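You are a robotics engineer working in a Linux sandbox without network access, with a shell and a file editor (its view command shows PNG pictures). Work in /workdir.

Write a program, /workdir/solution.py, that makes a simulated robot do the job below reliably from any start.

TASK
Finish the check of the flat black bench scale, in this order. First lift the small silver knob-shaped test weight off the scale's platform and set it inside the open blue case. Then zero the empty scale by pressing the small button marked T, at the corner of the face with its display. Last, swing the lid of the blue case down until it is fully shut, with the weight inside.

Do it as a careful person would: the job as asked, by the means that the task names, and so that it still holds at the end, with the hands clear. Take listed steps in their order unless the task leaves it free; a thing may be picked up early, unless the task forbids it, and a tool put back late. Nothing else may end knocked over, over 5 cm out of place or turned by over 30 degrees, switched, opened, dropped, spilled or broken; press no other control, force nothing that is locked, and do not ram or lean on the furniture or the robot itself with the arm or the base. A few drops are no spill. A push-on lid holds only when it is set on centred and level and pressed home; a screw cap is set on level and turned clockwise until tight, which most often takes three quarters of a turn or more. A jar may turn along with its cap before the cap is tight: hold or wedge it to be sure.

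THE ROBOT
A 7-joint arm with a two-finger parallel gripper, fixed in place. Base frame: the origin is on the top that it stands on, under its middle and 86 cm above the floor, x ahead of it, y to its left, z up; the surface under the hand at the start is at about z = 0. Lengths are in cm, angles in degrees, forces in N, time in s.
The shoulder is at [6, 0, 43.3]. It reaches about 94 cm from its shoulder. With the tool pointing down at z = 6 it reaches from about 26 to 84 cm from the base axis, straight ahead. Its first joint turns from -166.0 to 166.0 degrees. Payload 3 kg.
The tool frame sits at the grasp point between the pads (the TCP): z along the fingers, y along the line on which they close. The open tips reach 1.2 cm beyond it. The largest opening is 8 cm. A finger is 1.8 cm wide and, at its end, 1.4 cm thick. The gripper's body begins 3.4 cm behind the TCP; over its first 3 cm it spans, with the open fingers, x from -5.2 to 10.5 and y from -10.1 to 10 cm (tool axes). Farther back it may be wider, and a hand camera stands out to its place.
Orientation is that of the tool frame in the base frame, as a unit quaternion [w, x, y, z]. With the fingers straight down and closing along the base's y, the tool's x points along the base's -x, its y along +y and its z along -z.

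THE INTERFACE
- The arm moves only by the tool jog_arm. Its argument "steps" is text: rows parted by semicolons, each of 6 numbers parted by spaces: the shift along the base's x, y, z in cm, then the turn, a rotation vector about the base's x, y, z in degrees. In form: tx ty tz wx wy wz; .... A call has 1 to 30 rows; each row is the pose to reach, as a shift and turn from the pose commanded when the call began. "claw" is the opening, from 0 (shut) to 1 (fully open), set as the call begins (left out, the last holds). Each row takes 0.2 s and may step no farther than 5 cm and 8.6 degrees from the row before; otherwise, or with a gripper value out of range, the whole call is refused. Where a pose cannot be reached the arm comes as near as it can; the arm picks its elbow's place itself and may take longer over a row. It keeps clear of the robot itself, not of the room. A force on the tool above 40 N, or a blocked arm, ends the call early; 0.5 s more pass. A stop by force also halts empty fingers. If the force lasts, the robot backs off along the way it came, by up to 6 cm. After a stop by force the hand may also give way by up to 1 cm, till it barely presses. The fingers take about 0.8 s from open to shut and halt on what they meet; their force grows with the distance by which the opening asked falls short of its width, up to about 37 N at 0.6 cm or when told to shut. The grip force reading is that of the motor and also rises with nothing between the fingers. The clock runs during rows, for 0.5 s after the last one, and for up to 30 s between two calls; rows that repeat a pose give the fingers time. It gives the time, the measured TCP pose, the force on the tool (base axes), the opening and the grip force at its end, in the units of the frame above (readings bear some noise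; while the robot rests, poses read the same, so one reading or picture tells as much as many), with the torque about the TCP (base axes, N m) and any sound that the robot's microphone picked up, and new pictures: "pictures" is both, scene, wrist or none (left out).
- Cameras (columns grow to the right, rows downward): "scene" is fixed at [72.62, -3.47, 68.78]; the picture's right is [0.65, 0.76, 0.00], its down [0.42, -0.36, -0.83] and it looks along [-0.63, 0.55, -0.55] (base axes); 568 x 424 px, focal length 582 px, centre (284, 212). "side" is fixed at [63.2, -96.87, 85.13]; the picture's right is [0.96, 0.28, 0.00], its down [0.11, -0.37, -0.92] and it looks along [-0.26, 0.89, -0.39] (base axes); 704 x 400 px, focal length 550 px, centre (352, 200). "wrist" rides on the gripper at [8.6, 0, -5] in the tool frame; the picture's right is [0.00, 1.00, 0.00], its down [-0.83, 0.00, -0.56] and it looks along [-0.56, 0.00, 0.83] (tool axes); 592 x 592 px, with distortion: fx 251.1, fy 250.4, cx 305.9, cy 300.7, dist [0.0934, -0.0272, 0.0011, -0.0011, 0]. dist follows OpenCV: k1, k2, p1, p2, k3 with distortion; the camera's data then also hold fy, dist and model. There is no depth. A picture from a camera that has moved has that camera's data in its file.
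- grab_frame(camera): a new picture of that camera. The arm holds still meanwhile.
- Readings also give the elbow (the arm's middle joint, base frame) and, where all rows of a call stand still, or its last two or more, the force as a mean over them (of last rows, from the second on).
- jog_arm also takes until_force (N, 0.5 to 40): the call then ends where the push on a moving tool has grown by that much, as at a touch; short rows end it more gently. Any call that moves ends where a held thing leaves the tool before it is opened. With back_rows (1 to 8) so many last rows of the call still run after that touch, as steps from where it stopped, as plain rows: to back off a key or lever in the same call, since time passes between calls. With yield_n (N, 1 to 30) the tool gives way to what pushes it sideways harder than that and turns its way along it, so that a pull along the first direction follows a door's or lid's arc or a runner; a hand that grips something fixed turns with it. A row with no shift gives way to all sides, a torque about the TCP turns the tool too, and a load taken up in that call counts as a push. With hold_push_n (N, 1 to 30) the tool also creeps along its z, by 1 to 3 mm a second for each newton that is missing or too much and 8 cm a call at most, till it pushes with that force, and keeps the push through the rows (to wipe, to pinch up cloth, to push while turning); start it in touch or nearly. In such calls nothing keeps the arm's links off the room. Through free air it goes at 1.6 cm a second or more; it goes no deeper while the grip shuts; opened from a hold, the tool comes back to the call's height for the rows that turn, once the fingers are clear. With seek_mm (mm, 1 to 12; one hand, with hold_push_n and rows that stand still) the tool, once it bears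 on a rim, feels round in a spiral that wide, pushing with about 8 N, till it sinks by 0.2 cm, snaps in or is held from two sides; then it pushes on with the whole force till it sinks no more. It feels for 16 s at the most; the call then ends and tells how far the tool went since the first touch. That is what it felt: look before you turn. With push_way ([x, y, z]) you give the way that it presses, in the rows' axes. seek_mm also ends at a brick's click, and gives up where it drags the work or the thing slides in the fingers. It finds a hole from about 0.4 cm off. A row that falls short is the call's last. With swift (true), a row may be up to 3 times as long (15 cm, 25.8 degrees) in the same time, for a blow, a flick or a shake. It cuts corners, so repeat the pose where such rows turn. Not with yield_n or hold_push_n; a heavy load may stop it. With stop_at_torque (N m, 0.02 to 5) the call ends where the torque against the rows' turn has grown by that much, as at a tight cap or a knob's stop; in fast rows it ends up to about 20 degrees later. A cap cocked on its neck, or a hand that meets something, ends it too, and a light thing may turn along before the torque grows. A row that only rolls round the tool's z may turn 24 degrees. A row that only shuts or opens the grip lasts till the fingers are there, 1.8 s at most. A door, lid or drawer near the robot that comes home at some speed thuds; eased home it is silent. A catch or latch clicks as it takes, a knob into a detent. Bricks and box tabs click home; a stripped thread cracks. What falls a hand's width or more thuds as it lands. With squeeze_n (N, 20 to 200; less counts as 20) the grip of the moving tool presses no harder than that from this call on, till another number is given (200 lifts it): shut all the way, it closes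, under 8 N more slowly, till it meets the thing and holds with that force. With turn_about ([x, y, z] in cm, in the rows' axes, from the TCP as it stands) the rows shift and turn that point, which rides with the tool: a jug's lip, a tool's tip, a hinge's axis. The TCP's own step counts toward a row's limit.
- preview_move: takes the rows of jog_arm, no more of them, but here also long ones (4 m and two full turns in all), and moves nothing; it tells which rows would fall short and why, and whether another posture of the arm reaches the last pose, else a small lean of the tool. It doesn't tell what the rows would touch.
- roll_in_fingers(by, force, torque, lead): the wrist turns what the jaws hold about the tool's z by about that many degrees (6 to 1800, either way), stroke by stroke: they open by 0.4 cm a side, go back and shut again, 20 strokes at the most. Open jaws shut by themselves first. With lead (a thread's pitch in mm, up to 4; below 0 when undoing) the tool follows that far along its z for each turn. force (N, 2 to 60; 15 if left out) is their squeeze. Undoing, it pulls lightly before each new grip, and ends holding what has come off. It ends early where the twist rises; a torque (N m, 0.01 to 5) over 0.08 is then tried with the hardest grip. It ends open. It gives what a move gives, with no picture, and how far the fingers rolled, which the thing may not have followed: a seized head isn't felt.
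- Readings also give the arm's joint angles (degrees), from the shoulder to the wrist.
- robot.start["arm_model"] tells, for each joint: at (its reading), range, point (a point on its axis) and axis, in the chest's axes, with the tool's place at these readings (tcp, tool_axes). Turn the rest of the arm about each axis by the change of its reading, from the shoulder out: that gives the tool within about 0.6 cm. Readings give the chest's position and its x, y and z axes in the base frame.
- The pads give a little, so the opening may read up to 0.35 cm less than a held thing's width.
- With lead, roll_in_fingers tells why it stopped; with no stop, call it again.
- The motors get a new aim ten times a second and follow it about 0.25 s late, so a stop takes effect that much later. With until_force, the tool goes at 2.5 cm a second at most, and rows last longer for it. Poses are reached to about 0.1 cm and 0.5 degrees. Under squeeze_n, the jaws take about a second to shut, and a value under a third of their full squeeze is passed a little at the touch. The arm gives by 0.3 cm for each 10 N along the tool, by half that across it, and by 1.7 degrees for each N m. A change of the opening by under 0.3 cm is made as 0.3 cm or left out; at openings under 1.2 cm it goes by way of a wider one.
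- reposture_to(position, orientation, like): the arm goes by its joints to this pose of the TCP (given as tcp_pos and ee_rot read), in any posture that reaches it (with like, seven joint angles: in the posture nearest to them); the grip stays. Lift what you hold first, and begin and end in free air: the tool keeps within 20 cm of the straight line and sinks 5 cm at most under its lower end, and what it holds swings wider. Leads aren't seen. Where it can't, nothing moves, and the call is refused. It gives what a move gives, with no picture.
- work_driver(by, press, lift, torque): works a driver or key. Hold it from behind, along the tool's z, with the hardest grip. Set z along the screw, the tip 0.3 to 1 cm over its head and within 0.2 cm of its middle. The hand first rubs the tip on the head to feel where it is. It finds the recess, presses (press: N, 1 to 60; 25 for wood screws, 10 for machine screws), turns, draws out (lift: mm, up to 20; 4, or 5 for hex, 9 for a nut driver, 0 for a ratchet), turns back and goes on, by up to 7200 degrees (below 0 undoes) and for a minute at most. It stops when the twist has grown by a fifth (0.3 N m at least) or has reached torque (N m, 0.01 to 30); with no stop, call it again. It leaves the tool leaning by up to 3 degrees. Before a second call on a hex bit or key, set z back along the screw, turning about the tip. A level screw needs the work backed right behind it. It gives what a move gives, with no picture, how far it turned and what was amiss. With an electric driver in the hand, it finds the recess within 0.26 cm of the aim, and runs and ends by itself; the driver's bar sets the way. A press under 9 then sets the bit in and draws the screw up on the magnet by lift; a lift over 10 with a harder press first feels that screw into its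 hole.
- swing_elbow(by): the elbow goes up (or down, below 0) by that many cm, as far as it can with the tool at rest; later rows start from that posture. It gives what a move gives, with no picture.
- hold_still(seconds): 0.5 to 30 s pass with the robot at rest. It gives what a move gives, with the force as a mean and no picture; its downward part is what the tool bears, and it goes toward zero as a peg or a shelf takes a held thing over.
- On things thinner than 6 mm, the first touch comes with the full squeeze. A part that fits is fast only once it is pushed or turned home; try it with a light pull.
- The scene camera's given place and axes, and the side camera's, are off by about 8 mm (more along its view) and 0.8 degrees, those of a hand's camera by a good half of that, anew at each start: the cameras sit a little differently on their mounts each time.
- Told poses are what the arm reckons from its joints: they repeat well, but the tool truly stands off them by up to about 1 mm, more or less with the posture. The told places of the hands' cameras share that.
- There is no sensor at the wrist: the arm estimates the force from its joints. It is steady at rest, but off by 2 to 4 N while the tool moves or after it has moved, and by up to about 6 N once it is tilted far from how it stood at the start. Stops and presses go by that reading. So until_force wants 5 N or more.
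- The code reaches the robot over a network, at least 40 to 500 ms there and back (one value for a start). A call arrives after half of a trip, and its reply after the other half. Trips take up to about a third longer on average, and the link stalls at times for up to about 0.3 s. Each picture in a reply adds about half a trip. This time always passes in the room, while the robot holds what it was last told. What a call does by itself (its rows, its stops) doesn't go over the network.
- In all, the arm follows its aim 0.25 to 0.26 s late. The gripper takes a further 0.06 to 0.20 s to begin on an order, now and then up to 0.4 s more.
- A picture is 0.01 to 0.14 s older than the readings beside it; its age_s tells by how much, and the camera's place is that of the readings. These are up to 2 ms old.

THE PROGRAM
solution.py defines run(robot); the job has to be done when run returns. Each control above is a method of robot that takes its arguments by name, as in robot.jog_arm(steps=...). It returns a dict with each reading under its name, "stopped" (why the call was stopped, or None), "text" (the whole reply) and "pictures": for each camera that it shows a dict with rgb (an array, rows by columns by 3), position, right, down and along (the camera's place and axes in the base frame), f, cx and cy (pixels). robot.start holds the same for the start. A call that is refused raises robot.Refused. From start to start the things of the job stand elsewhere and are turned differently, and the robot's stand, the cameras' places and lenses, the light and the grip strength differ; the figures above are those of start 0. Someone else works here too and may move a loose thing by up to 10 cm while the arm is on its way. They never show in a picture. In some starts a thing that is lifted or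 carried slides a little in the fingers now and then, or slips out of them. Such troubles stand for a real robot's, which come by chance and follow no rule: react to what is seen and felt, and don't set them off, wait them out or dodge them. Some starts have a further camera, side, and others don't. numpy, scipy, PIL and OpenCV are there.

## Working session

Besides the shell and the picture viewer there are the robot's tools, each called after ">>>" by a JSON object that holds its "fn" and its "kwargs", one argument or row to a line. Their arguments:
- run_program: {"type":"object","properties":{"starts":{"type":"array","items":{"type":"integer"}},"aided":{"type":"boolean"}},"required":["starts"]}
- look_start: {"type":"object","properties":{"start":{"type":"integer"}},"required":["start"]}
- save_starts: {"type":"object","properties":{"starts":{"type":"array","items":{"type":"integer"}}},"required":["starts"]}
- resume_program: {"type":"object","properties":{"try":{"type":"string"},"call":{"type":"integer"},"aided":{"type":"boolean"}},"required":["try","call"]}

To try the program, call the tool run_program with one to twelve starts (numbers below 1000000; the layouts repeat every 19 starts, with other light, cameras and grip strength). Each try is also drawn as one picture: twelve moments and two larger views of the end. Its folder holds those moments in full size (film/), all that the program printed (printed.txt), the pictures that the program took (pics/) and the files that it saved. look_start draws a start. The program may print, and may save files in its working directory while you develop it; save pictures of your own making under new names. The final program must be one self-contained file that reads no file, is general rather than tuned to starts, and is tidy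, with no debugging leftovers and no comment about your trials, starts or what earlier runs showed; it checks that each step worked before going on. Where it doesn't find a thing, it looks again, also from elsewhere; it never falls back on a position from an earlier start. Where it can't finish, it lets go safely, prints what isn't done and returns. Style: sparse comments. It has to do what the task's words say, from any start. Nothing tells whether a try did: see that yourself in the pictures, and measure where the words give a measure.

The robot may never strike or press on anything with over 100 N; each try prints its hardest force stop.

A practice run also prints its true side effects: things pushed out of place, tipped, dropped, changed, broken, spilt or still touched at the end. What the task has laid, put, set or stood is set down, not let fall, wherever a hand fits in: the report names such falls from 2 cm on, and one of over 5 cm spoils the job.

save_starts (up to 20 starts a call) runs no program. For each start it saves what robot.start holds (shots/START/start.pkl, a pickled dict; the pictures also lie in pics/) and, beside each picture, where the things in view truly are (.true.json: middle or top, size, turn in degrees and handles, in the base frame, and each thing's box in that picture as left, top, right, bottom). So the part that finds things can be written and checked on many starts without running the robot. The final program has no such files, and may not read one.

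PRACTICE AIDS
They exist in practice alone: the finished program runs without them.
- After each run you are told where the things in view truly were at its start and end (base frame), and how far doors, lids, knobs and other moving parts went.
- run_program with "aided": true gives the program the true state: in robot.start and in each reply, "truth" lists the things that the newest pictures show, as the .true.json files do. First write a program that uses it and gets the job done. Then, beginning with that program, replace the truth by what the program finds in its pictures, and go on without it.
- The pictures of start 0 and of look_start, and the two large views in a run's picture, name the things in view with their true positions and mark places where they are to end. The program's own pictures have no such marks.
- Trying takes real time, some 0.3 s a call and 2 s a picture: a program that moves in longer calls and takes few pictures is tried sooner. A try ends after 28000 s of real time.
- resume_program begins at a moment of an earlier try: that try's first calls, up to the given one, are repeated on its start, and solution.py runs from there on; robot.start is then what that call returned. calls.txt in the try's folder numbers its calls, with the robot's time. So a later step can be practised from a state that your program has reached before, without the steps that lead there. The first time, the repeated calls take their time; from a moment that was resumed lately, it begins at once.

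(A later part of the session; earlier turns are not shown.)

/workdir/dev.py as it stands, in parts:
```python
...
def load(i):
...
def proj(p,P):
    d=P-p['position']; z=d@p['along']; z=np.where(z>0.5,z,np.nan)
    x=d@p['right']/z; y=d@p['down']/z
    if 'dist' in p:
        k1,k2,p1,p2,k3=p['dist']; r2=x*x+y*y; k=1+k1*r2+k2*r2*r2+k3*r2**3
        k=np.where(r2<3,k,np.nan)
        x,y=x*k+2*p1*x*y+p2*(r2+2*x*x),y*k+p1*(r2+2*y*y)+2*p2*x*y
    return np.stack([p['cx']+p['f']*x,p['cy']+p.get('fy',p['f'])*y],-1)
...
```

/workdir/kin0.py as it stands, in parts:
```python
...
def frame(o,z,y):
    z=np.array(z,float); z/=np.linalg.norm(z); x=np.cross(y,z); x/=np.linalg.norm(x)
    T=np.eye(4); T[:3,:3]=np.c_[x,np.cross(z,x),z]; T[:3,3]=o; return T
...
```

View /workdir/v/o.png

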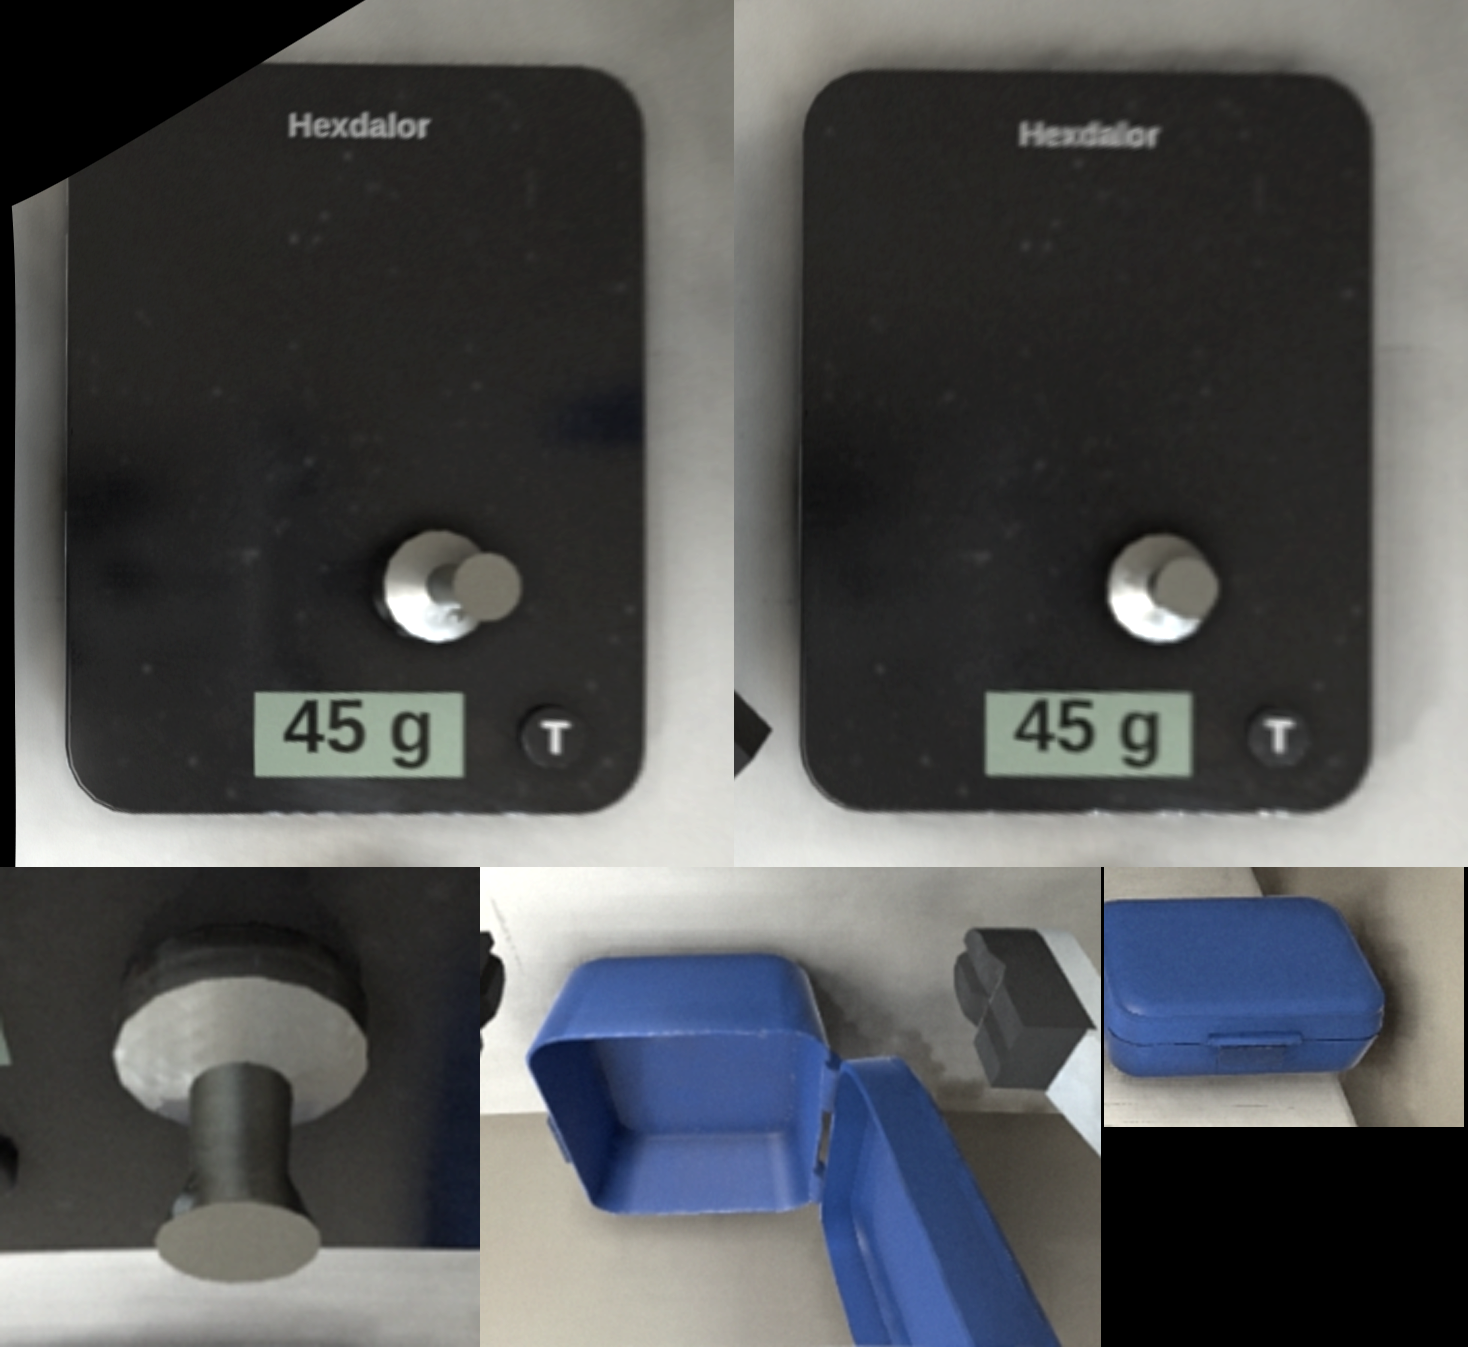

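```bash
cd /workdir; cat > src/a_base.py <<'E'
"""Stow the test weight in the blue case, zero the scale, then shut the case.

Lengths are in cm and angles in degrees. A tool pose is [x, y, z, yaw, roll, pitch]: the
fingers point down, the yaw turns them about the vertical, roll and pitch lean them about
the tool's own x and y.
"""
import itertools

import cv2
import numpy as np
from scipy import ndimage, sparse
from scipy.optimize import least_squares, minimize
from scipy.sparse.csgraph import dijkstra
from scipy.spatial.transform import Rotation

UP = np.array([0.0, 0.0, 1.0])
TIP = 1.2

# Shapes in each thing's own frame. A section is (height, half length, half width, corner radius).
SCALE_TOP = 1.8
SCALE_SECTIONS = [(0.3, 8.4, 10.9, 2.0), (1.7, 8.5, 11.0, 2.0)]
DISPLAY_MIDDLE, DISPLAY_HALF = np.array([0.0, -8.8]), np.array([3.07, 1.25])
LOGO_MIDDLE, LOGO_HALF = np.array([0.0, 9.2]), np.array([2.2, 0.45])
BUTTON = np.array([5.5, -8.6, 2.1])
WEIGHT_HEIGHT, WEIGHT_RADIUS, WEIGHT_RIM, WEIGHT_TOP_RADIUS = 2.7, 1.5, 0.85, 0.8
CASE_FLOOR, CASE_RIM = 0.4, 4.3
CASE_INSIDE = np.array([9.1, 5.5])
CASE_SECTIONS = [(0.0, 9.2, 5.6, 1.8), (0.8, 9.9, 6.3, 2.2), (CASE_RIM, 10.5, 6.8, 2.5)]
HINGE = np.array([0.0, 7.1, 4.5])
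LID_SECTIONS = [(0.0, 10.5, 6.8, 2.5), (2.2, 10.1, 6.4, 2.2), (3.0, 9.3, 5.6, 1.8)]
LID_OPEN = 105.0


class Unfinished(Exception):
    """A step that could not be done."""


def turn(axis, degrees):
    return Rotation.from_rotvec(np.multiply.outer(np.radians(degrees), axis)).as_matrix()


def wrap(degrees):
    return (degrees + 180.0) % 360.0 - 180.0


def heading(vector):
    return np.degrees(np.arctan2(vector[..., 1], vector[..., 0]))


def to_world(place, points):
    return np.asarray(points) @ turn(UP, place[2]).T + [place[0], place[1], 0.0]


def to_local(place, points):
    return (np.asarray(points) - [place[0], place[1], 0.0]) @ turn(UP, place[2])


def swing(points, angle):
    """Turns points of the shut lid about the hinge, in the case's frame."""
    return (np.asarray(points) - HINGE) @ turn([-1.0, 0.0, 0.0], angle).T + HINGE


def hull_points(sections):
    arc = np.radians(np.linspace(0, 90, 6))
    return np.array([[sx * (a - r + r * np.cos(t)), sy * (b - r + r * np.sin(t)), z]
                     for z, a, b, r in sections for sx in (1, -1) for sy in (1, -1) for t in arc])


def box_distance(points, half, radius=0.0):
    q = np.abs(points) - np.asarray(half) + radius
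    return np.linalg.norm(np.maximum(q, 0), axis=-1) + np.minimum(q.max(axis=-1), 0) - radius


def prism_distance(flat, z, low, high):
    tall = np.maximum(low - z, z - high)
    return np.hypot(np.maximum(flat, 0), np.maximum(tall, 0)) + np.minimum(np.maximum(flat, tall), 0)


SCALE_HULL = hull_points(SCALE_SECTIONS)
CASE_HULL = hull_points(CASE_SECTIONS)
LID_HULL = hull_points(LID_SECTIONS) + [0.0, 0.0, HINGE[2]]

E
cat > src/b_arm.py <<'E'

# The arm as spheres (x, y, z, radius), in the frames of links 2 to 6 and of the tool.
LINK_SPHERES = {
    1: [(0, 0, 3, 6), (0, 0, 8, 5.5), (0, -12, 0, 6), (0, -17, 0, 6)],
    2: [(0, 0, -6, 6), (0, 0, -10, 6), (8.25, 6, 0, 5.5), (8.25, 2, 0, 5.5)],
    3: [(0, 0, 2, 5.5), (0, 0, 6, 5.5), (-8.25, 9.5, 0, 6), (-8.25, 6, 0, 5.5)],
    4: [(0, 3, 0, 5.4), (0, 5.6, 0, 5.3), (0, 8.2, 0, 5.1), (0, 0, -22, 6), (0, 5.2, -18, 5),
        (0, 8, -13, 4), (0, 9, -7, 4)],
    5: [(0, 0, 0.8, 5.2), (8.8, 3.5, 0, 4.8), (8.8, 0, 0, 4.8), (8.8, -3, 0, 4.7), (4.4, 0, 0, 5)],
}
CAMERA_SPHERES = [(8.9, y, -6.0, 1.5) for y in (-0.5, 0.5)] + [(7, 0, -7, 0.8), (5, 0, -7.7, 0.8)]
BODY_SPHERES = (
    [(0, y, -5.4, 2.1) for y in np.linspace(-8, 8, 9)]
    + [(0, y, -8.2, 2.9 - abs(y) / 15) for y in np.linspace(-7.5, 7.5, 7)]
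    + [(x, y, z, 1.0) for x in (-1.1, 1.1) for y in (-9.1, 9.1) for z in (-4.4, -9.5)]
    + [(-4.3, y, z, 1.0) for y in (-0.7, 0.7) for z in (-4.5, -6.7)]
    + [(0, 0, -13.5, 4.6), (0, 7.5, -11, 1.8)] + [(x, -7, -12.4, 2.1) for x in (-1.3, 1.3)])
FINGER_SPHERES = [(-0.3, 0.7, 0.55, 0.65), (0.3, 0.7, 0.55, 0.65), (0, 0.75, -0.3, 0.92),
                  (0, 0.95, -1.2, 1.0), (0, 1.3, -2.1, 1.1), (0, 1.5, -3, 1.2)]
STAND_HALF, STAND_TOP = np.array([18.0, 18.0]), 10.0
POSTS = [(6.0, 0.0, 9.0, 43.0), (-12.0, 12.0, 4.0, 120.0)]


def hand_spheres(opening, camera=True):
    fingers = [(x, side * (y + opening / 2), z, r) for x, y, z, r in FINGER_SPHERES for side in (1, -1)]
    return np.array(fingers + BODY_SPHERES + (CAMERA_SPHERES if camera else []))


def tool_axes(poses):
    poses = np.asarray(poses, float)
    lean = np.stack([poses[..., 4], poses[..., 5], 0 * poses[..., 5]], axis=-1)
    lean = Rotation.from_rotvec(lean.reshape(-1, 3), degrees=True).as_matrix()
    axes = turn(UP, poses[..., 3].ravel()) @ np.diag([-1.0, 1.0, -1.0]) @ lean
    return axes.reshape(poses.shape[:-1] + (3, 3))


def place_spheres(origins, axes, spheres):
    return origins[:, None] + (axes @ spheres[:, :3].T).transpose(0, 2, 1)


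def between(poses, shift=1.5, angle=5.0):
    """The poses along straight legs through the given ones, at most so far apart."""
    out = [np.asarray(poses[0], float)]
    for goal in poses[1:]:
        step = goal - out[-1]
        count = int(max(np.linalg.norm(step[:3]) / shift, np.linalg.norm(step[3:]) / angle)) + 1
        out += list(np.linspace(out[-1], goal, count + 1)[1:])
    return np.array(out)


class Arm:
    """Kinematics, for many postures at once."""

    def __init__(self, start):
        model = start["arm_model"]
        chest, origin = np.array(start["chest axes"]), np.array(start["chest position"])
        self.points = np.array(model["point"]) @ chest + origin
        axes = np.array(model["axis"]) @ chest
        self.axes = a = axes / np.linalg.norm(axes, axis=1, keepdims=True)
        self.at, self.limits = np.array(model["at"]), np.array(model["range"])
        tool = np.array(model["tool_axes"]) @ chest
        self.origins = np.vstack([self.points[:6], np.array(model["tcp"]) @ chest + origin])
        self.bases = []
        for z, y in [(a[0], a[1]), (a[1], -a[2]), (a[2], a[3]), (-a[3], a[4]), (a[4], a[5]),
                     (-a[5], -a[6]), (tool[2] / np.linalg.norm(tool[2]), tool[1])]:
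            x = np.cross(y, z) / np.linalg.norm(np.cross(y, z))
            self.bases.append(np.column_stack([x, np.cross(z, x), z]))

    def forward(self, q):
        """Each link's origin and axes (the last is the tool), and the Jacobian."""
        q = np.atleast_2d(q)
        rot, shift = np.tile(np.eye(3), (len(q), 1, 1)), np.zeros((len(q), 3))
        frames, screws = [], []
        for i, (point, axis) in enumerate(zip(self.points, self.axes)):
            pivot = rot @ point + shift
            screws.append((pivot, rot @ axis))
            rot = rot @ turn(axis, q[:, i] - self.at[i])
            shift = pivot - rot @ point
            frames.append((rot @ self.origins[i] + shift, rot @ self.bases[i]))
        columns = [np.hstack([np.cross(a, frames[6][0] - p) / 40.0, a]) for p, a in screws]
        return frames, np.stack(columns, axis=-1)

    def solve(self, poses, seed=None):
        """Joint angles for the poses, elbow up or near the seed, and their room to the limits."""
        poses = np.atleast_2d(poses)
        target, bearing = tool_axes(poses), heading(poses[:, :2] - self.points[0, :2])
        q = np.tile([0.0, 10.0, 0.0, 135.0, 0.0, 35.0, 0.0], (len(poses), 1))
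        q[:, 0], q[:, 6] = bearing, bearing - poses[:, 3]
        if seed is not None:
            q[:, 0] += np.clip(wrap(seed[0] - heading(self.forward(seed)[0][6][0][0] - self.points[0])), -45, 45)
            q[:, 2] = seed[2]
        for _ in range(9):
            frames, jacobian = self.forward(q)
            twist = Rotation.from_matrix(target @ frames[6][1].transpose(0, 2, 1)).as_rotvec()
            error = np.hstack([(poses[:, :3] - frames[6][0]) / 40.0, twist])
            gram = jacobian @ jacobian.transpose(0, 2, 1) + 1e-4 * np.eye(6)
            step = np.degrees(jacobian.transpose(0, 2, 1) @ np.linalg.solve(gram, error[..., None]))[..., 0]
            q += step / np.maximum(np.abs(step).max(axis=1, keepdims=True) / 30.0, 1.0)
        room = np.minimum(q - self.limits[:, 0], self.limits[:, 1] - q).min(axis=1)
        return q, np.where(np.linalg.norm(error, axis=1) < 0.01, room, -99.0)

    def spheres(self, q, opening, camera=True):
        """Centres and radii, fingers first."""
        frames, _ = self.forward(q)
        parts = [(6, hand_spheres(opening, camera))] + [(i, np.array(s, float)) for i, s in LINK_SPHERES.items()]
        centres = [place_spheres(*frames[i], s) for i, s in parts]
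        return np.concatenate(centres, axis=1), np.concatenate([s[:, 3] for _, s in parts])

E
cat > src/c_view.py <<'E'

def sample(image, pixels, outside=np.nan):
    flat = np.nan_to_num(pixels.reshape(-1, 2), nan=-9.0)
    values = ndimage.map_coordinates(image, [flat[:, 1], flat[:, 0]], order=1, cval=outside)
    return values.reshape(pixels.shape[:-1])


class View:
    """One picture. `error` is its camera's mounting error, shared by that camera's pictures."""

    def __init__(self, name, picture, error, centres, radii):
        self.name, self.error = name, error
        self.told_origin = np.array(picture["position"], float)
        self.told_axes = np.array([picture[key] for key in ("right", "down", "along")], float)
        self.focal = np.array([picture["f"], picture.get("fy", picture["f"])])
        self.centre = np.array([picture["cx"], picture["cy"]]) - 0.5
        self.dist = np.array(picture.get("dist", np.zeros(5)), float)
        self.rgb = rgb = cv2.GaussianBlur(picture["rgb"].astype(np.float32), (0, 0), 0.6)
        self.grey = rgb.mean(axis=2)
        self.tint = cv2.GaussianBlur(rgb[..., 2] - rgb[..., 0], (0, 0), 0.6)
        self.blue = (self.tint > 0.27 * (rgb[..., 2] + rgb[..., 0]) + 4) & (rgb[..., 2] > 1.25 * rgb[..., 1])
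        self.free = self.uncovered(centres, radii)

    def uncovered(self, centres, radii):
        """Where the robot does not hide the room."""
        rows, columns = self.grey.shape
        rays = self.rays(np.stack(np.meshgrid(np.arange(2, columns, 4), np.arange(2, rows, 4)), axis=-1))
        offsets = centres - self.origin
        along = rays @ offsets.T
        margin = 0.3 if self.name == "wrist" else 1.8
        hidden = ((along > 0) & ((offsets ** 2).sum(axis=1) - along ** 2 < (radii + margin) ** 2)).any(axis=-1)
        return cv2.resize(1 - hidden.astype(np.float32), (columns, rows), interpolation=cv2.INTER_NEAREST)

    @property
    def origin(self):
        return self.told_origin + self.error[:3] @ self.told_axes

    @property
    def axes(self):
        return cv2.Rodrigues(np.radians(self.error[3:]))[0] @ self.told_axes

    def rays(self, pixels):
        flat = ((pixels - self.centre) / self.focal).reshape(-1, 1, 2)
        flat = cv2.undistortPoints(flat, np.eye(3), self.dist).reshape(np.shape(pixels))
        rays = np.concatenate([flat, np.ones_like(flat[..., :1])], axis=-1) @ self.axes
        return rays / np.linalg.norm(rays, axis=-1, keepdims=True)

    def on_level(self, pixels, z):
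        rays = self.rays(pixels)
        return self.origin + rays * (z - self.origin[2]) / np.minimum(rays[..., 2:], -0.02)

    def project(self, points):
        local = (points - self.origin) @ self.axes.T
        x, y = np.moveaxis(local[..., :2] / np.maximum(local[..., 2:], 1e-3), -1, 0)
        k1, k2, p1, p2, k3 = self.dist
        r2 = x * x + y * y
        gain = np.where(r2 < 3.2, 1 + r2 * (k1 + r2 * (k2 + r2 * k3)), np.nan)
        bent = [x * gain + 2 * p1 * x * y + p2 * (r2 + 2 * x * x), y * gain + p1 * (r2 + 2 * y * y) + 2 * p2 * x * y]
        return np.stack(bent, axis=-1) * self.focal + self.centre

    def read(self, image, points):
        """The image's values at points in the room; NaN where they are not in sight."""
        pixels = self.project(points)
        return np.where(sample(self.free, pixels, 0.0) > 0.99, sample(image, pixels), np.nan)

    def flatten(self, points, towards):
        """Perspective coordinates for a camera at this place that is aimed at `towards`."""
        z = (towards - self.origin) / np.linalg.norm(towards - self.origin)
        x = np.cross(z, self.axes[1]) / np.linalg.norm(np.cross(z, self.axes[1]))
        local = (points - self.origin) @ np.array([x, np.cross(z, x), z]).T
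        return (local[..., :2] / np.maximum(local[..., 2:], 0.1)).astype(np.float32)

    def outline(self, hull, spacing=0.7):
        """Points on a convex body's silhouette, and the way it runs at each."""
        ring = hull[cv2.convexHull(self.flatten(hull, hull.mean(axis=0)), returnPoints=False)[:, 0]]
        sides = np.roll(ring, -1, axis=0) - ring
        lengths = np.linalg.norm(sides, axis=1)
        ends = np.cumsum(lengths)
        along = np.arange(spacing / 2, ends[-1], spacing)
        i = np.searchsorted(ends, along)
        ways = sides[i] / lengths[i, None]
        return ring[i] + ways * (along - ends[i] + lengths[i])[:, None], ways

    def covered(self, hull, points, margin=0.012):
        """Which points overlap a convex body in the picture."""
        middle = hull.mean(axis=0)
        ring = cv2.convexHull(self.flatten(hull, middle))
        return np.array([cv2.pointPolygonTest(ring, (float(x), float(y)), True) > -margin
                         for x, y in self.flatten(points, middle)], bool)

    def edges(self, image, points, ways, reach, least):
        """Seeks the steepest outward fall of the image across an outline.

        Gives the outward normals, the pixels found, which were in sight and which had an edge.
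        """
        pixels = self.project(points)
        tangents = self.project(points + 0.05 * ways) - pixels
        tangents /= np.linalg.norm(tangents, axis=1, keepdims=True)
        normals = np.column_stack([tangents[:, 1], -tangents[:, 0]])
        steps = np.arange(-reach - 1.5, reach + 1.6, 0.5)
        lines = pixels[:, None] + normals[:, None] * steps[:, None]
        profile = sum(sample(image, lines + k * tangents[:, None]) for k in (-1, 0, 1)) / 3
        in_sight = np.isfinite(profile).all(axis=1) & (sample(self.free, lines, 0.0) > 0.99).all(axis=1)
        fall = np.nan_to_num(profile[:, :-4] - profile[:, 4:])
        best = fall[:, 1:-1].argmax(axis=1) + 1
        before, peak, after = (fall[np.arange(len(fall)), best + k] for k in (-1, 0, 1))
        fine = 0.5 * (before - after) / np.minimum(before - 2 * peak + after, -1e-6)
        found = pixels + normals * (steps[best + 2] + 0.5 * np.clip(fine, -1, 1))[:, None]
        return normals, found, in_sight, in_sight & (peak > least) & (peak >= np.maximum(before, after))

E
cat > src/d_find.py <<'E'

def level_grid(middle, half, step, z):
    xs, ys = (np.arange(m - half, m + half + step / 2, step) for m in middle[:2])
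    x, y = np.meshgrid(xs, ys)
    return np.stack([x, y, np.full_like(x, z)], axis=-1)


def case_hulls(case):
    return to_world(case, CASE_HULL), to_world(case, swing(LID_HULL, case[3]))


def search_scale(views):
    """Rough [x, y, yaw] of a dark slab with a lit display on a lighter top."""
    step = 0.6
    grid = level_grid([20.0, 0.0], 85.0, step, SCALE_TOP)
    patch = level_grid([0.0, 0.0], 28 * step, step, 0.0)
    levels = [np.log(view.read(view.grey, grid) + 10) for view in views]
    layers = [np.dstack([np.isfinite(v), np.nan_to_num(v), np.nan_to_num(v) ** 2]).astype(np.float32) for v in levels]
    best_score, best = 0.0, None
    for yaw in np.arange(-180.0, 180.0, 6.0):
        local = to_local([0.0, 0.0, yaw], patch)[..., :2]
        rim = box_distance(local, SCALE_SECTIONS[1][1:3], 2.0)
        display = box_distance(local - DISPLAY_MIDDLE, DISPLAY_HALF)
        zones = [(rim < -0.6) & (display > 0.8), (rim > 0.6) & (rim < 2.6), display < 0]
        total, weight = 0.0, 0.5
        for layer in layers:
            face, around, lit = (cv2.filter2D(layer, -1, zone.astype(np.float32) / zone.sum(),
                                              borderType=cv2.BORDER_CONSTANT) for zone in zones)
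            dark, light, glow = (z[..., 1] / np.maximum(z[..., 0], 0.01) for z in (face, around, lit))
            spread = np.sqrt(np.maximum(face[..., 2] / np.maximum(face[..., 0], 0.01) - dark ** 2, 0))
            seen = face[..., 0] * around[..., 0] * lit[..., 0]
            total += seen * (np.minimum(light - dark, 1.6 * (glow - dark)) + 0.3 * (glow - dark) - spread)
            weight += seen
        score = total / weight
        at = np.unravel_index(score.argmax(), score.shape)
        if score[at] > best_score:
            best_score, best = score[at], np.array([*grid[at][:2], yaw])
    return best if best_score > 0.25 else None


def blue_overlap(views, case):
    """How well the case's silhouette covers the blue in the pictures, from 0 to 1."""
    hulls, both, either = case_hulls(case), 0.0, 1.0
    for view in views:
        drawn = np.zeros(view.blue.shape, np.uint8)[::2, ::2].copy()
        for hull in hulls:
            pixels = view.project(hull)
            pixels = pixels[np.isfinite(pixels).all(axis=1)]
            if len(pixels) > 2:
                cv2.fillConvexPoly(drawn, cv2.convexHull(np.int32(pixels * 8)), 1, shift=4)
        drawn, blue = (drawn > 0) & (view.free[::2, ::2] > 0), view.blue[::2, ::2] & (view.free[::2, ::2] > 0)
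        area = (np.linalg.norm(view.origin - hulls[0].mean(axis=0)) / view.focal[0]) ** 2 * 4
        both += area * np.count_nonzero(drawn & blue)
        either += area * np.count_nonzero(drawn | blue)
    return both / either


def search_case(views, angle):
    """Rough [x, y, yaw, lid angle] of the blue case."""
    grid = np.concatenate([level_grid([20.0, 0.0], 85.0, 2.0, z).reshape(-1, 3) for z in (2.0, 6.0, 10.0)])
    votes = np.array([view.read(view.blue.astype(np.float32), grid) for view in views])
    votes = np.nansum(votes > 0.5, axis=0) - np.nansum(votes < 0.5, axis=0)
    if votes.max() < 1:
        return None
    middle = np.median(grid[votes == votes.max()], axis=0)
    body = np.vstack(case_hulls([0.0, 0.0, 0.0, angle])).mean(axis=0)

    def polish(guess, size, rounds):
        simplex = guess + np.vstack([np.zeros(3), np.diag([size, size, 4 * size])])
        result = minimize(lambda p: -blue_overlap(views, [*p, angle]), guess, method="Nelder-Mead",
                          options={"initial_simplex": simplex, "maxfev": rounds})
        return result.fun, result.x

    tries = [polish(np.array([*(middle - turn(UP, yaw) @ body)[:2], yaw]), 3.0, 30) for yaw in range(0, 360, 30)]
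    tries = [polish(guess, 1.5, 60) for _, guess in sorted(tries, key=lambda t: t[0])[:3]]
    cost, guess = min(tries, key=lambda t: t[0])
    return np.array([*guess, angle]) if cost < -0.45 else None


def scale_outlines(view, scale, case):
    corners = [(*(DISPLAY_MIDDLE + DISPLAY_HALF * s), SCALE_TOP) for s in itertools.product((1, -1), repeat=2)]
    for hull, image, spacing in ((SCALE_HULL, -view.grey, 1.0), (np.array(corners), view.grey, 0.5)):
        points, ways = view.outline(to_world(scale, hull), spacing)
        keep = np.ones(len(points), bool)
        for other in case_hulls(case) if case is not None else ():
            keep &= ~view.covered(other, points)
        yield "scale", image, points[keep], ways[keep], 6.0


def case_outlines(view, case):
    base, lid = case_hulls(case)
    for part, hull, other in (("base", base, lid), ("lid", lid, base)):
        points, ways = view.outline(hull, 1.0)
        local = to_local(case, points)
        local = swing(local, -case[3]) if part == "lid" else local
        keep = ~view.covered(other, points) & ~((np.abs(local[:, 0]) < 4) & (local[:, 1] < -5) & (local[:, 2] > 3))
        yield part, view.tint, points[keep], ways[keep], 4.0


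def refine(views, scale, case, calibrate=(), reaches=(8, 4, 2.5)):
    """Fits the places, and the errors of the named cameras, to the edges in the pictures.

    Gives scale, case and, for each part, the share of its outline that matches and how much was in sight.
    """
    errors = {view.name: view.error for view in views if view.name in calibrate}
    spread = [[0.5] * 3 + [0.45] * 3 if name == "wrist" else [0.8, 0.8, 1.5] + [0.8] * 3 for name in errors]
    spread = np.concatenate([[20.0, 20.0, 60.0, 20.0, 20.0, 60.0, 10.0]] + spread)
    x = np.concatenate([np.zeros(3) if scale is None else scale, np.zeros(4) if case is None else case, *errors.values()])
    prior = np.r_[x[:7], np.zeros(len(x) - 7)]

    def carry(part, x, points, back=False):
        place, angle = (x[:3], 0.0) if part == "scale" else (x[3:6], x[6] * (part == "lid"))
        return swing(to_local(place, points), -angle) if back else to_world(place, swing(points, angle))

    def misses(x):
        for i, error in enumerate(errors.values()):
            error[:] = x[7 + 6 * i:13 + 6 * i]
        return [np.nan_to_num(((view.project(carry(part, x, points)) - found) * normals).sum(axis=1))
                for view, part, points, normals, found, _ in matches]

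    for reach in reaches:
        matches = []
        for view in views:
            outlines = [] if scale is None else list(scale_outlines(view, x[:3], None if case is None else x[3:7]))
            for part, image, points, ways, least in outlines + ([] if case is None else list(case_outlines(view, x[3:7]))):
                normals, found, in_sight, good = view.edges(image, points, ways, reach, least)
                matches.append((view, part, carry(part, x, points[good], True), normals[good], found[good], in_sight.sum()))
        x = least_squares(lambda x: np.concatenate(misses(x) + [(x - prior) / spread]), x,
                          loss="cauchy", f_scale=reach / 3, x_scale=spread, max_nfev=8).x
    tally = {part: np.zeros(2) for part in ("scale", "base", "lid")}
    for miss, (_, part, *_, in_sight) in zip(misses(x), matches):
        tally[part] += np.count_nonzero(np.abs(miss) < 1.5), in_sight
    quality = {part: (near / max(count, 1), count) for part, (near, count) in tally.items()}
    return None if scale is None else x[:3], None if case is None else x[3:7], quality

E
cat > build.sh <<'E'
#!/bin/bash
cd /workdir; cat src/[a-y]_*.py > lib.py
E
chmod +x build.sh; ./build.sh
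cat >> dev.py <<'E'
def mkviews(L,arm,replies,errors=None):
    errors={} if errors is None else errors; V=[]; q=None
    for r in replies:
        if 'joint angles' in r: q=r['joint angles']; w=r['grip_width']
        for n,p in r.get('pictures',{}).items():
            c,rad=arm.spheres(np.array(q),w,camera=n!='wrist')
            V.append(L.View(n,p,errors.setdefault(n,np.zeros(6)),c[0],rad))
    return V,errors
def truths(T):
    return np.array([*T['tint scale']['centre'][:2],T['tint scale']['yaw']]),np.array([*T['lunch box']['centre'][:2],np.degrees(np.arctan2(*(-np.array(T['lunch box lid']['axis'][1::-1])))),T['lunch box lid']['now']])
def draw(L,v,scale,case,S=2):
    im=cv2.resize(np.uint8(np.clip(v.rgb[:,:,::-1]*1.4*(.6+.4*v.free[...,None]),0,255)),None,fx=S,fy=S,interpolation=cv2.INTER_CUBIC)
    o=[]
    if scale is not None: o+=list(L.scale_outlines(v,scale,case))
    if case is not None: o+=list(L.case_outlines(v,case))
    for _,_,P,_,_ in o:
        for u in v.project(P):
            if np.isfinite(u).all(): cv2.circle(im,tuple(np.int32((u+.5)*S)),1,(0,255,255),-1)
    return im
np.set_printoptions(precision=2,suppress=True,linewidth=200)
E
cat > t_start.py <<'E'
from dev import *; import lib as L, time, sys
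for i in map(int,sys.argv[1:]):
    s,T=load(i); arm=L.Arm(s); t0=time.time(); V,E=mkviews(L,arm,[s]); ts,tc=truths(T)
    V=[v for v in V if v.name!='side']
    sc=L.search_scale(V); t1=time.time(); ca=L.search_case(V,105.); t2=time.time()
    d=lambda a,b: None if a is None else L.wrap(a-b)
    print(i,d(sc,ts),d(ca,tc),end=' | ')
    sc,ca,Q=L.refine(V,sc,ca,calibrate=E); t3=time.time()
    print(d(sc,ts),d(ca,tc),{k:(round(float(a),2),int(b)) for k,(a,b) in Q.items()},np.round([t1-t0,t2-t1,t3-t2],1))
E
python3 t_start.py $(seq 0 18)
```

```text
0 [-0.  -0.4  3. ] [ 0.18 -0.5   1.57  0.  ] | [-0.16  0.53 -0.43] [ 0.14  0.11 -0.38  0.53] {'scale': (0.84, 224), 'base': (0.86, 56), 'lid': (0.99, 72)} [4.8 0.2 0.2]
1 [-0.55  0.1  -3.  ] [-0.86  0.07 -0.79  0.  ] | [ 0.33 -0.1  -0.43] [ 0.5  -0.28 -0.83  0.34] {'scale': (0.92, 204), 'base': (1.0, 96), 'lid': (0.88, 64)} [4.8 0.2 0.2]
2 [-0.6 -0.5  3. ] [-0.24 -0.57  3.53  0.  ] | [-0.43 -0.19  0.1 ] [-0.24 -0.39  0.87  0.24] {'scale': (0.91, 222), 'base': (0.95, 94), 'lid': (0.8, 80)} [5.  0.2 0.2]
3 [-1.25 -0.4   3.  ] [-0.11 -0.52 -0.83  0.  ] | [-0.35 -0.31  0.11] [-0.02 -0.53  0.72  0.18] {'scale': (0.9, 185), 'base': (1.0, 80), 'lid': (0.97, 62)} [4.9 0.2 0.2]
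4 [-0.  -0.4 -3. ] [-0.08  0.05  0.25  0.  ] | [-0.79  0.55  0.25] [-0.75  0.2   0.05  1.29] {'scale': (0.88, 224), 'base': (0.84, 95), 'lid': (0.91, 66)} [4.9 0.2 0.2]
5 [ 0.6  0.1 -3. ] [ 0.48 -0.28 -1.44  0.  ] | [-0.6   0.48 -0.51] [-0.29  0.38 -0.8   0.86] {'scale': (0.88, 216), 'base': (0.96, 68), 'lid': (0.96, 55)} [4.9 0.2 0.2]
6 [-0.  -0.4 -3. ] [ 0.31 -0.53  2.51  0.  ] | [-0.06 -0.69  0.18] [ 0.26 -0.66  0.58 -0.1 ] {'scale': (0.93, 222), 'base': (1.0, 58), 'lid': (0.96, 81)} [4.8 0.2 0.2]
7 [ 0.9 -2.1  0. ] [ 1.07 -0.1  -0.57  0.  ] | [-0.78 -0.92  0.42] [-0.89 -0.98  0.3   0.59] {'scale': (0.83, 224), 'base': (0.98, 99), 'lid': (0.99, 80)} [4.7 0.2 0.2]
8 [ 0.6  0.1 -3. ] [ 0.07 -1.21 -3.94  0.  ] | [ 0.69  1.   -0.09] [ 1.23  0.76 -0.92 -1.47] {'scale': (0.84, 224), 'base': (0.97, 100), 'lid': (0.5, 62)} [4.9 0.2 0.2]
9 [ 0.6  0.2 -3. ] [0.72 0.01 1.26 0.  ] | [-0.55 -0.9  -0.91] [-0.58 -1.56 -0.28  0.8 ] {'scale': (0.85, 224), 'base': (0.99, 106), 'lid': (0.77, 70)} [5.1 0.2 0.2]
10 [ 0.65 -1.1   3.  ] [-0.02  0.87 -1.33  0.  ] | [-0.23  0.59  0.16] [ 0.08  0.37 -0.16  0.18] {'scale': (0.82, 126), 'base': (0.82, 76), 'lid': (0.94, 63)} [4.9 0.2 0.1]
11 [0.6 0.2 3. ] [ 0.85 -0.07 -0.45  0.  ] | [ 0.07  0.35 -0.2 ] [ 0.36  0.3  -0.79  0.69] {'scale': (0.9, 208), 'base': (0.68, 71), 'lid': (0.95, 62)} [4.6 0.2 0.2]
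12 [ 0.6 -1.  -3. ] [ 0.9  -0.1  -1.05  0.  ] | [-0.64 -0.13 -0.4 ] [-0.34 -0.48 -0.79  1.89] {'scale': (0.88, 224), 'base': (1.0, 87), 'lid': (0.91, 56)} [4.9 0.3 0.2]
13 [ 1.2 -0.5 -3. ] [  4.72   1.48 104.91   0.  ] | [ 0.08 -0.03  0.35] [  4.65   1.03 107.16  -2.43] {'scale': (0.75, 125), 'base': (0.18, 79), 'lid': (0.23, 13)} [5.2 0.2 0.1]
14 [ 0.55  2.   -3.  ] [ 0.99  0.34 -1.55  0.  ] | [ 0.04  1.17 -0.34] [0.55 0.68 0.27 0.16] {'scale': (0.83, 103), 'base': (0.94, 72), 'lid': (1.0, 38)} [5.  0.2 0.2]
15 None [-0.51 -0.3  -1.51  0.  ] | None [-0.51 -1.01 -0.69  4.05] {'scale': (0.0, 0), 'base': (0.79, 82), 'lid': (0.93, 41)} [5.  0.2 0.1]
16 [-0.6  0.7 -3. ] [-0.87  1.45  0.32  0.  ] | [ 0.11  0.34 -0.22] [ 0.53  0.09 -0.05  0.5 ] {'scale': (0.86, 202), 'base': (0.96, 79), 'lid': (1.0, 81)} [5.  0.2 0.2]
17 [-0.6 -2.2  3. ] [-0.58  0.49  1.42  0.  ] | [-0.24  0.    0.53] [0.1  0.23 0.7  0.82] {'scale': (0.77, 137), 'base': (0.78, 115), 'lid': (0.9, 83)} [4.9 0.2 0.2]
18 [-1.85  0.7   3.  ] [ 0.22  0.53 -6.8   0.  ] | [-0.37 -0.17 -0.04] [-0.04 -0.18 -0.22  0.16] {'scale': (0.83, 224), 'base': (1.0, 63), 'lid': (1.0, 51)} [4.8 0.2 0.2]
```

```bash
cd /workdir; cat > t_shape.py <<'E'
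from dev import *; import lib as L
from scipy.optimize import least_squares
D=[]
for i,f,idx in [(2,'runs/002_start2',[0,1,2,3,12,13]),(7,'runs/004_start7',None),(12,'runs/004_start12',None)]:
    s,T=load(i); arm=L.Arm(s); log=pickle.load(open(f+'/log.pkl','rb'))
    log=[log[k] for k in idx] if idx else log[:12]
    V,E=mkviews(L,arm,[s]+log); ts,tc=truths(T)
    sc,ca,Q=L.refine(V,ts+[.5,.5,1],tc+[.5,-.5,1,0],calibrate=E)
    print(i,len(V),sc-ts,L.wrap(ca-tc),Q,E)
    D.append((V,E,ts,tc))
for i in (0,3,5,6,9,10,11,14,16,17,18,1,4,8):
    s,T=load(i); arm=L.Arm(s); V,E=mkviews(L,arm,[s]); ts,tc=truths(T); L.refine(V,ts,tc,calibrate=E); D.append((V,E,ts,tc))
# shape
CZ=[0,.35,1.0,4.3]; LZ=[0,2.0,2.65,3.0]
p=np.array([[9.2,5.6,1.8],[9.6,6,2],[9.9,6.3,2.2],[10.5,6.8,2.5],[10.5,6.8,2.5],[10.1,6.4,2.2],[9.8,6.1,2],[9.3,5.6,1.8],[8.4,10.9,2],[8.5,11,2]]).ravel(); p0=p.copy()
def setp(p):
    p=p.reshape(-1,3)
    return L.hull_points([(z,*r) for z,r in zip(CZ,p[:4])]),L.hull_points([(z,*r) for z,r in zip(LZ,p[4:8])])+[0,0,4.5],L.hull_points([(z,*r) for z,r in zip((.3,1.7),p[8:])])
from scipy.spatial import cKDTree
for it in range(5):
    L.CASE_HULL,L.LID_HULL,L.SCALE_HULL=setp(p); M=[]
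    for d,(V,E,ts,tc) in enumerate(D):
        for v in V:
            for part,img,P,W,least in list(L.scale_outlines(v,ts,tc))+list(L.case_outlines(v,tc)):
                n,f,ins,g=v.edges(img,P,W,4 if it<2 else 2.5,least)
                if not g.any(): continue
                k=['base','lid','scale'].index(part)
                loc=L.to_local(ts if k==2 else tc,P[g]); loc=L.swing(loc,-105) if k==1 else loc
                disp=k==2 and np.abs(loc[:,0]).max()<3.2
                j=cKDTree(setp(p)[k]).query(loc)[1]
                M.append((d,v,k,j,loc,disp,n[g],f[g]))
    H0=setp(p); names=[(d,n) for d in range(len(D)) for n in D[d][1]]
    def res(x,only=None):
        H=setp(x[:30]); R=[]
        for a,(d,n) in enumerate(names): D[d][1][n][:]=x[30+6*a:36+6*a]
        for d,v,k,j,loc,disp,n,f in M:
            P=loc+(0 if disp else H[k][j]-H0[k][j]); P=L.swing(P,105) if k==1 else P
            R.append(np.nan_to_num(((v.project(L.to_world(D[d][2] if k==2 else D[d][3],P))-f)*n).sum(1)))
        return np.concatenate(R+[(x[:30]-p0)/.4,x[30:]/.7])
    x=np.r_[p,np.concatenate([D[d][1][n] for d,n in names])]
    r=least_squares(res,x,loss='cauchy',f_scale=.7,max_nfev=4); p=r.x[:30]; res(r.x); print(np.median(np.abs(r.fun)))
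print(p.reshape(-1,3))
L.CASE_HULL,L.LID_HULL,L.SCALE_HULL=setp(p)
for V,E,ts,tc in D[:3]:
    print(E['wrist'],end=' ')
    sc,ca,Q=L.refine(V,ts+[.5,.5,1],tc+[.5,-.5,1,0],calibrate=E); print(sc-ts,L.wrap(ca-tc),E['wrist'])
V,E,ts,tc=D[0]; W=[v for v in V if v.name=='wrist']
cv2.imwrite('v/o.png',np.hstack([draw(L,W[k],ts,tc)[200:1130,100:1100][:,a:a+660] for k,a in ((2,0),(5,340),(6,200))]))
E
time python3 t_shape.py
```

```text
2 10 [-0.19  0.19 -0.09] [-0.09 -0.13  0.06 -0.38] {'scale': (np.float64(0.7560209424083769), np.float64(955.0)), 'base': (np.float64(0.8665377176015474), np.float64(517.0)), 'lid': (np.float64(0.7906403940886699), np.float64(406.0))} {'scene': array([ 0.24, -0.07, -0.4 , -0.1 , -0.41,  0.71]), 'wrist': array([ 0.33,  0.07,  0.57,  0.1 , -0.16, -0.17]), 'side': array([-0.01,  0.05, -0.07,  0.12, -0.02, -0.14])}
7 14 [0.07 0.31 0.04] [ 0.1   0.07 -0.06  0.7 ] {'scale': (np.float64(0.7598343685300207), np.float64(1449.0)), 'base': (np.float64(0.9308885754583921), np.float64(709.0)), 'lid': (np.float64(0.9068901303538175), np.float64(537.0))} {'scene': array([ 0.96, -0.52, -0.41, -0.77,  0.65, -0.97]), 'wrist': array([ 0.16,  0.13,  0.73, -0.21,  0.04, -0.2 ]), 'side': array([-0.74,  0.56, -0.56,  0.14,  0.07,  0.25])}
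12 14 [-0.16 -0.01  0.13] [-0.06 -0.12  0.    1.38] {'scale': (np.float64(0.8872752420470262), np.float64(1446.0)), 'base': (np.float64(0.8712374581939799), np.float64(598.0)), 'lid': (np.float64(0.7865612648221344), np.float64(506.0))} {'scene': array([ 1.05,  0.22, -0.58, -0.76,  0.83, -0.64]), 'wrist': array([ 0.4 ,  0.28, -0.61, -0.28, -0.01,  0.28]), 'side': array([-0.2 , -2.29, -1.27,  1.34, -0.09, -0.25])}
0.7747931904698075
0.6413162265205894
0.5515340175479679
0.5515340175479679
0.5515340175479679
[[ 9.31  5.86  1.84]
 [ 9.66  5.97  2.06]
 [ 9.88  6.37  2.31]
 [10.45  6.88  2.47]
 [10.45  6.79  2.34]
 [10.28  6.59  2.11]
 [ 9.75  6.11  1.98]
 [ 9.24  5.63  1.83]
 [ 8.28 10.66  2.02]
 [ 8.5  10.95  2.03]]
[ 0.12 -0.    0.68  0.3  -0.32  0.17] [-0.09  0.1   0.04] [-0.03 -0.08  0.15 -0.55] [ 0.12  0.04  0.64  0.22 -0.4   0.03]
[ 0.16  0.19  0.69 -0.4   0.09 -0.16] [ 0.1   0.21 -0.16] [ 0.07  0.11 -0.17 -1.43] [ 0.3   0.22  0.78 -0.35  0.21 -0.05]
[ 0.39  0.21 -0.56 -0.12 -0.11  0.43] [-0.15 -0.02  0.03] [-0.05 -0.09 -0.05  0.64] [ 0.49  0.16 -0.7  -0.09  0.09  0.31]
real	1m1.292s
user	1m14.721s
sys	0m1.368s
```

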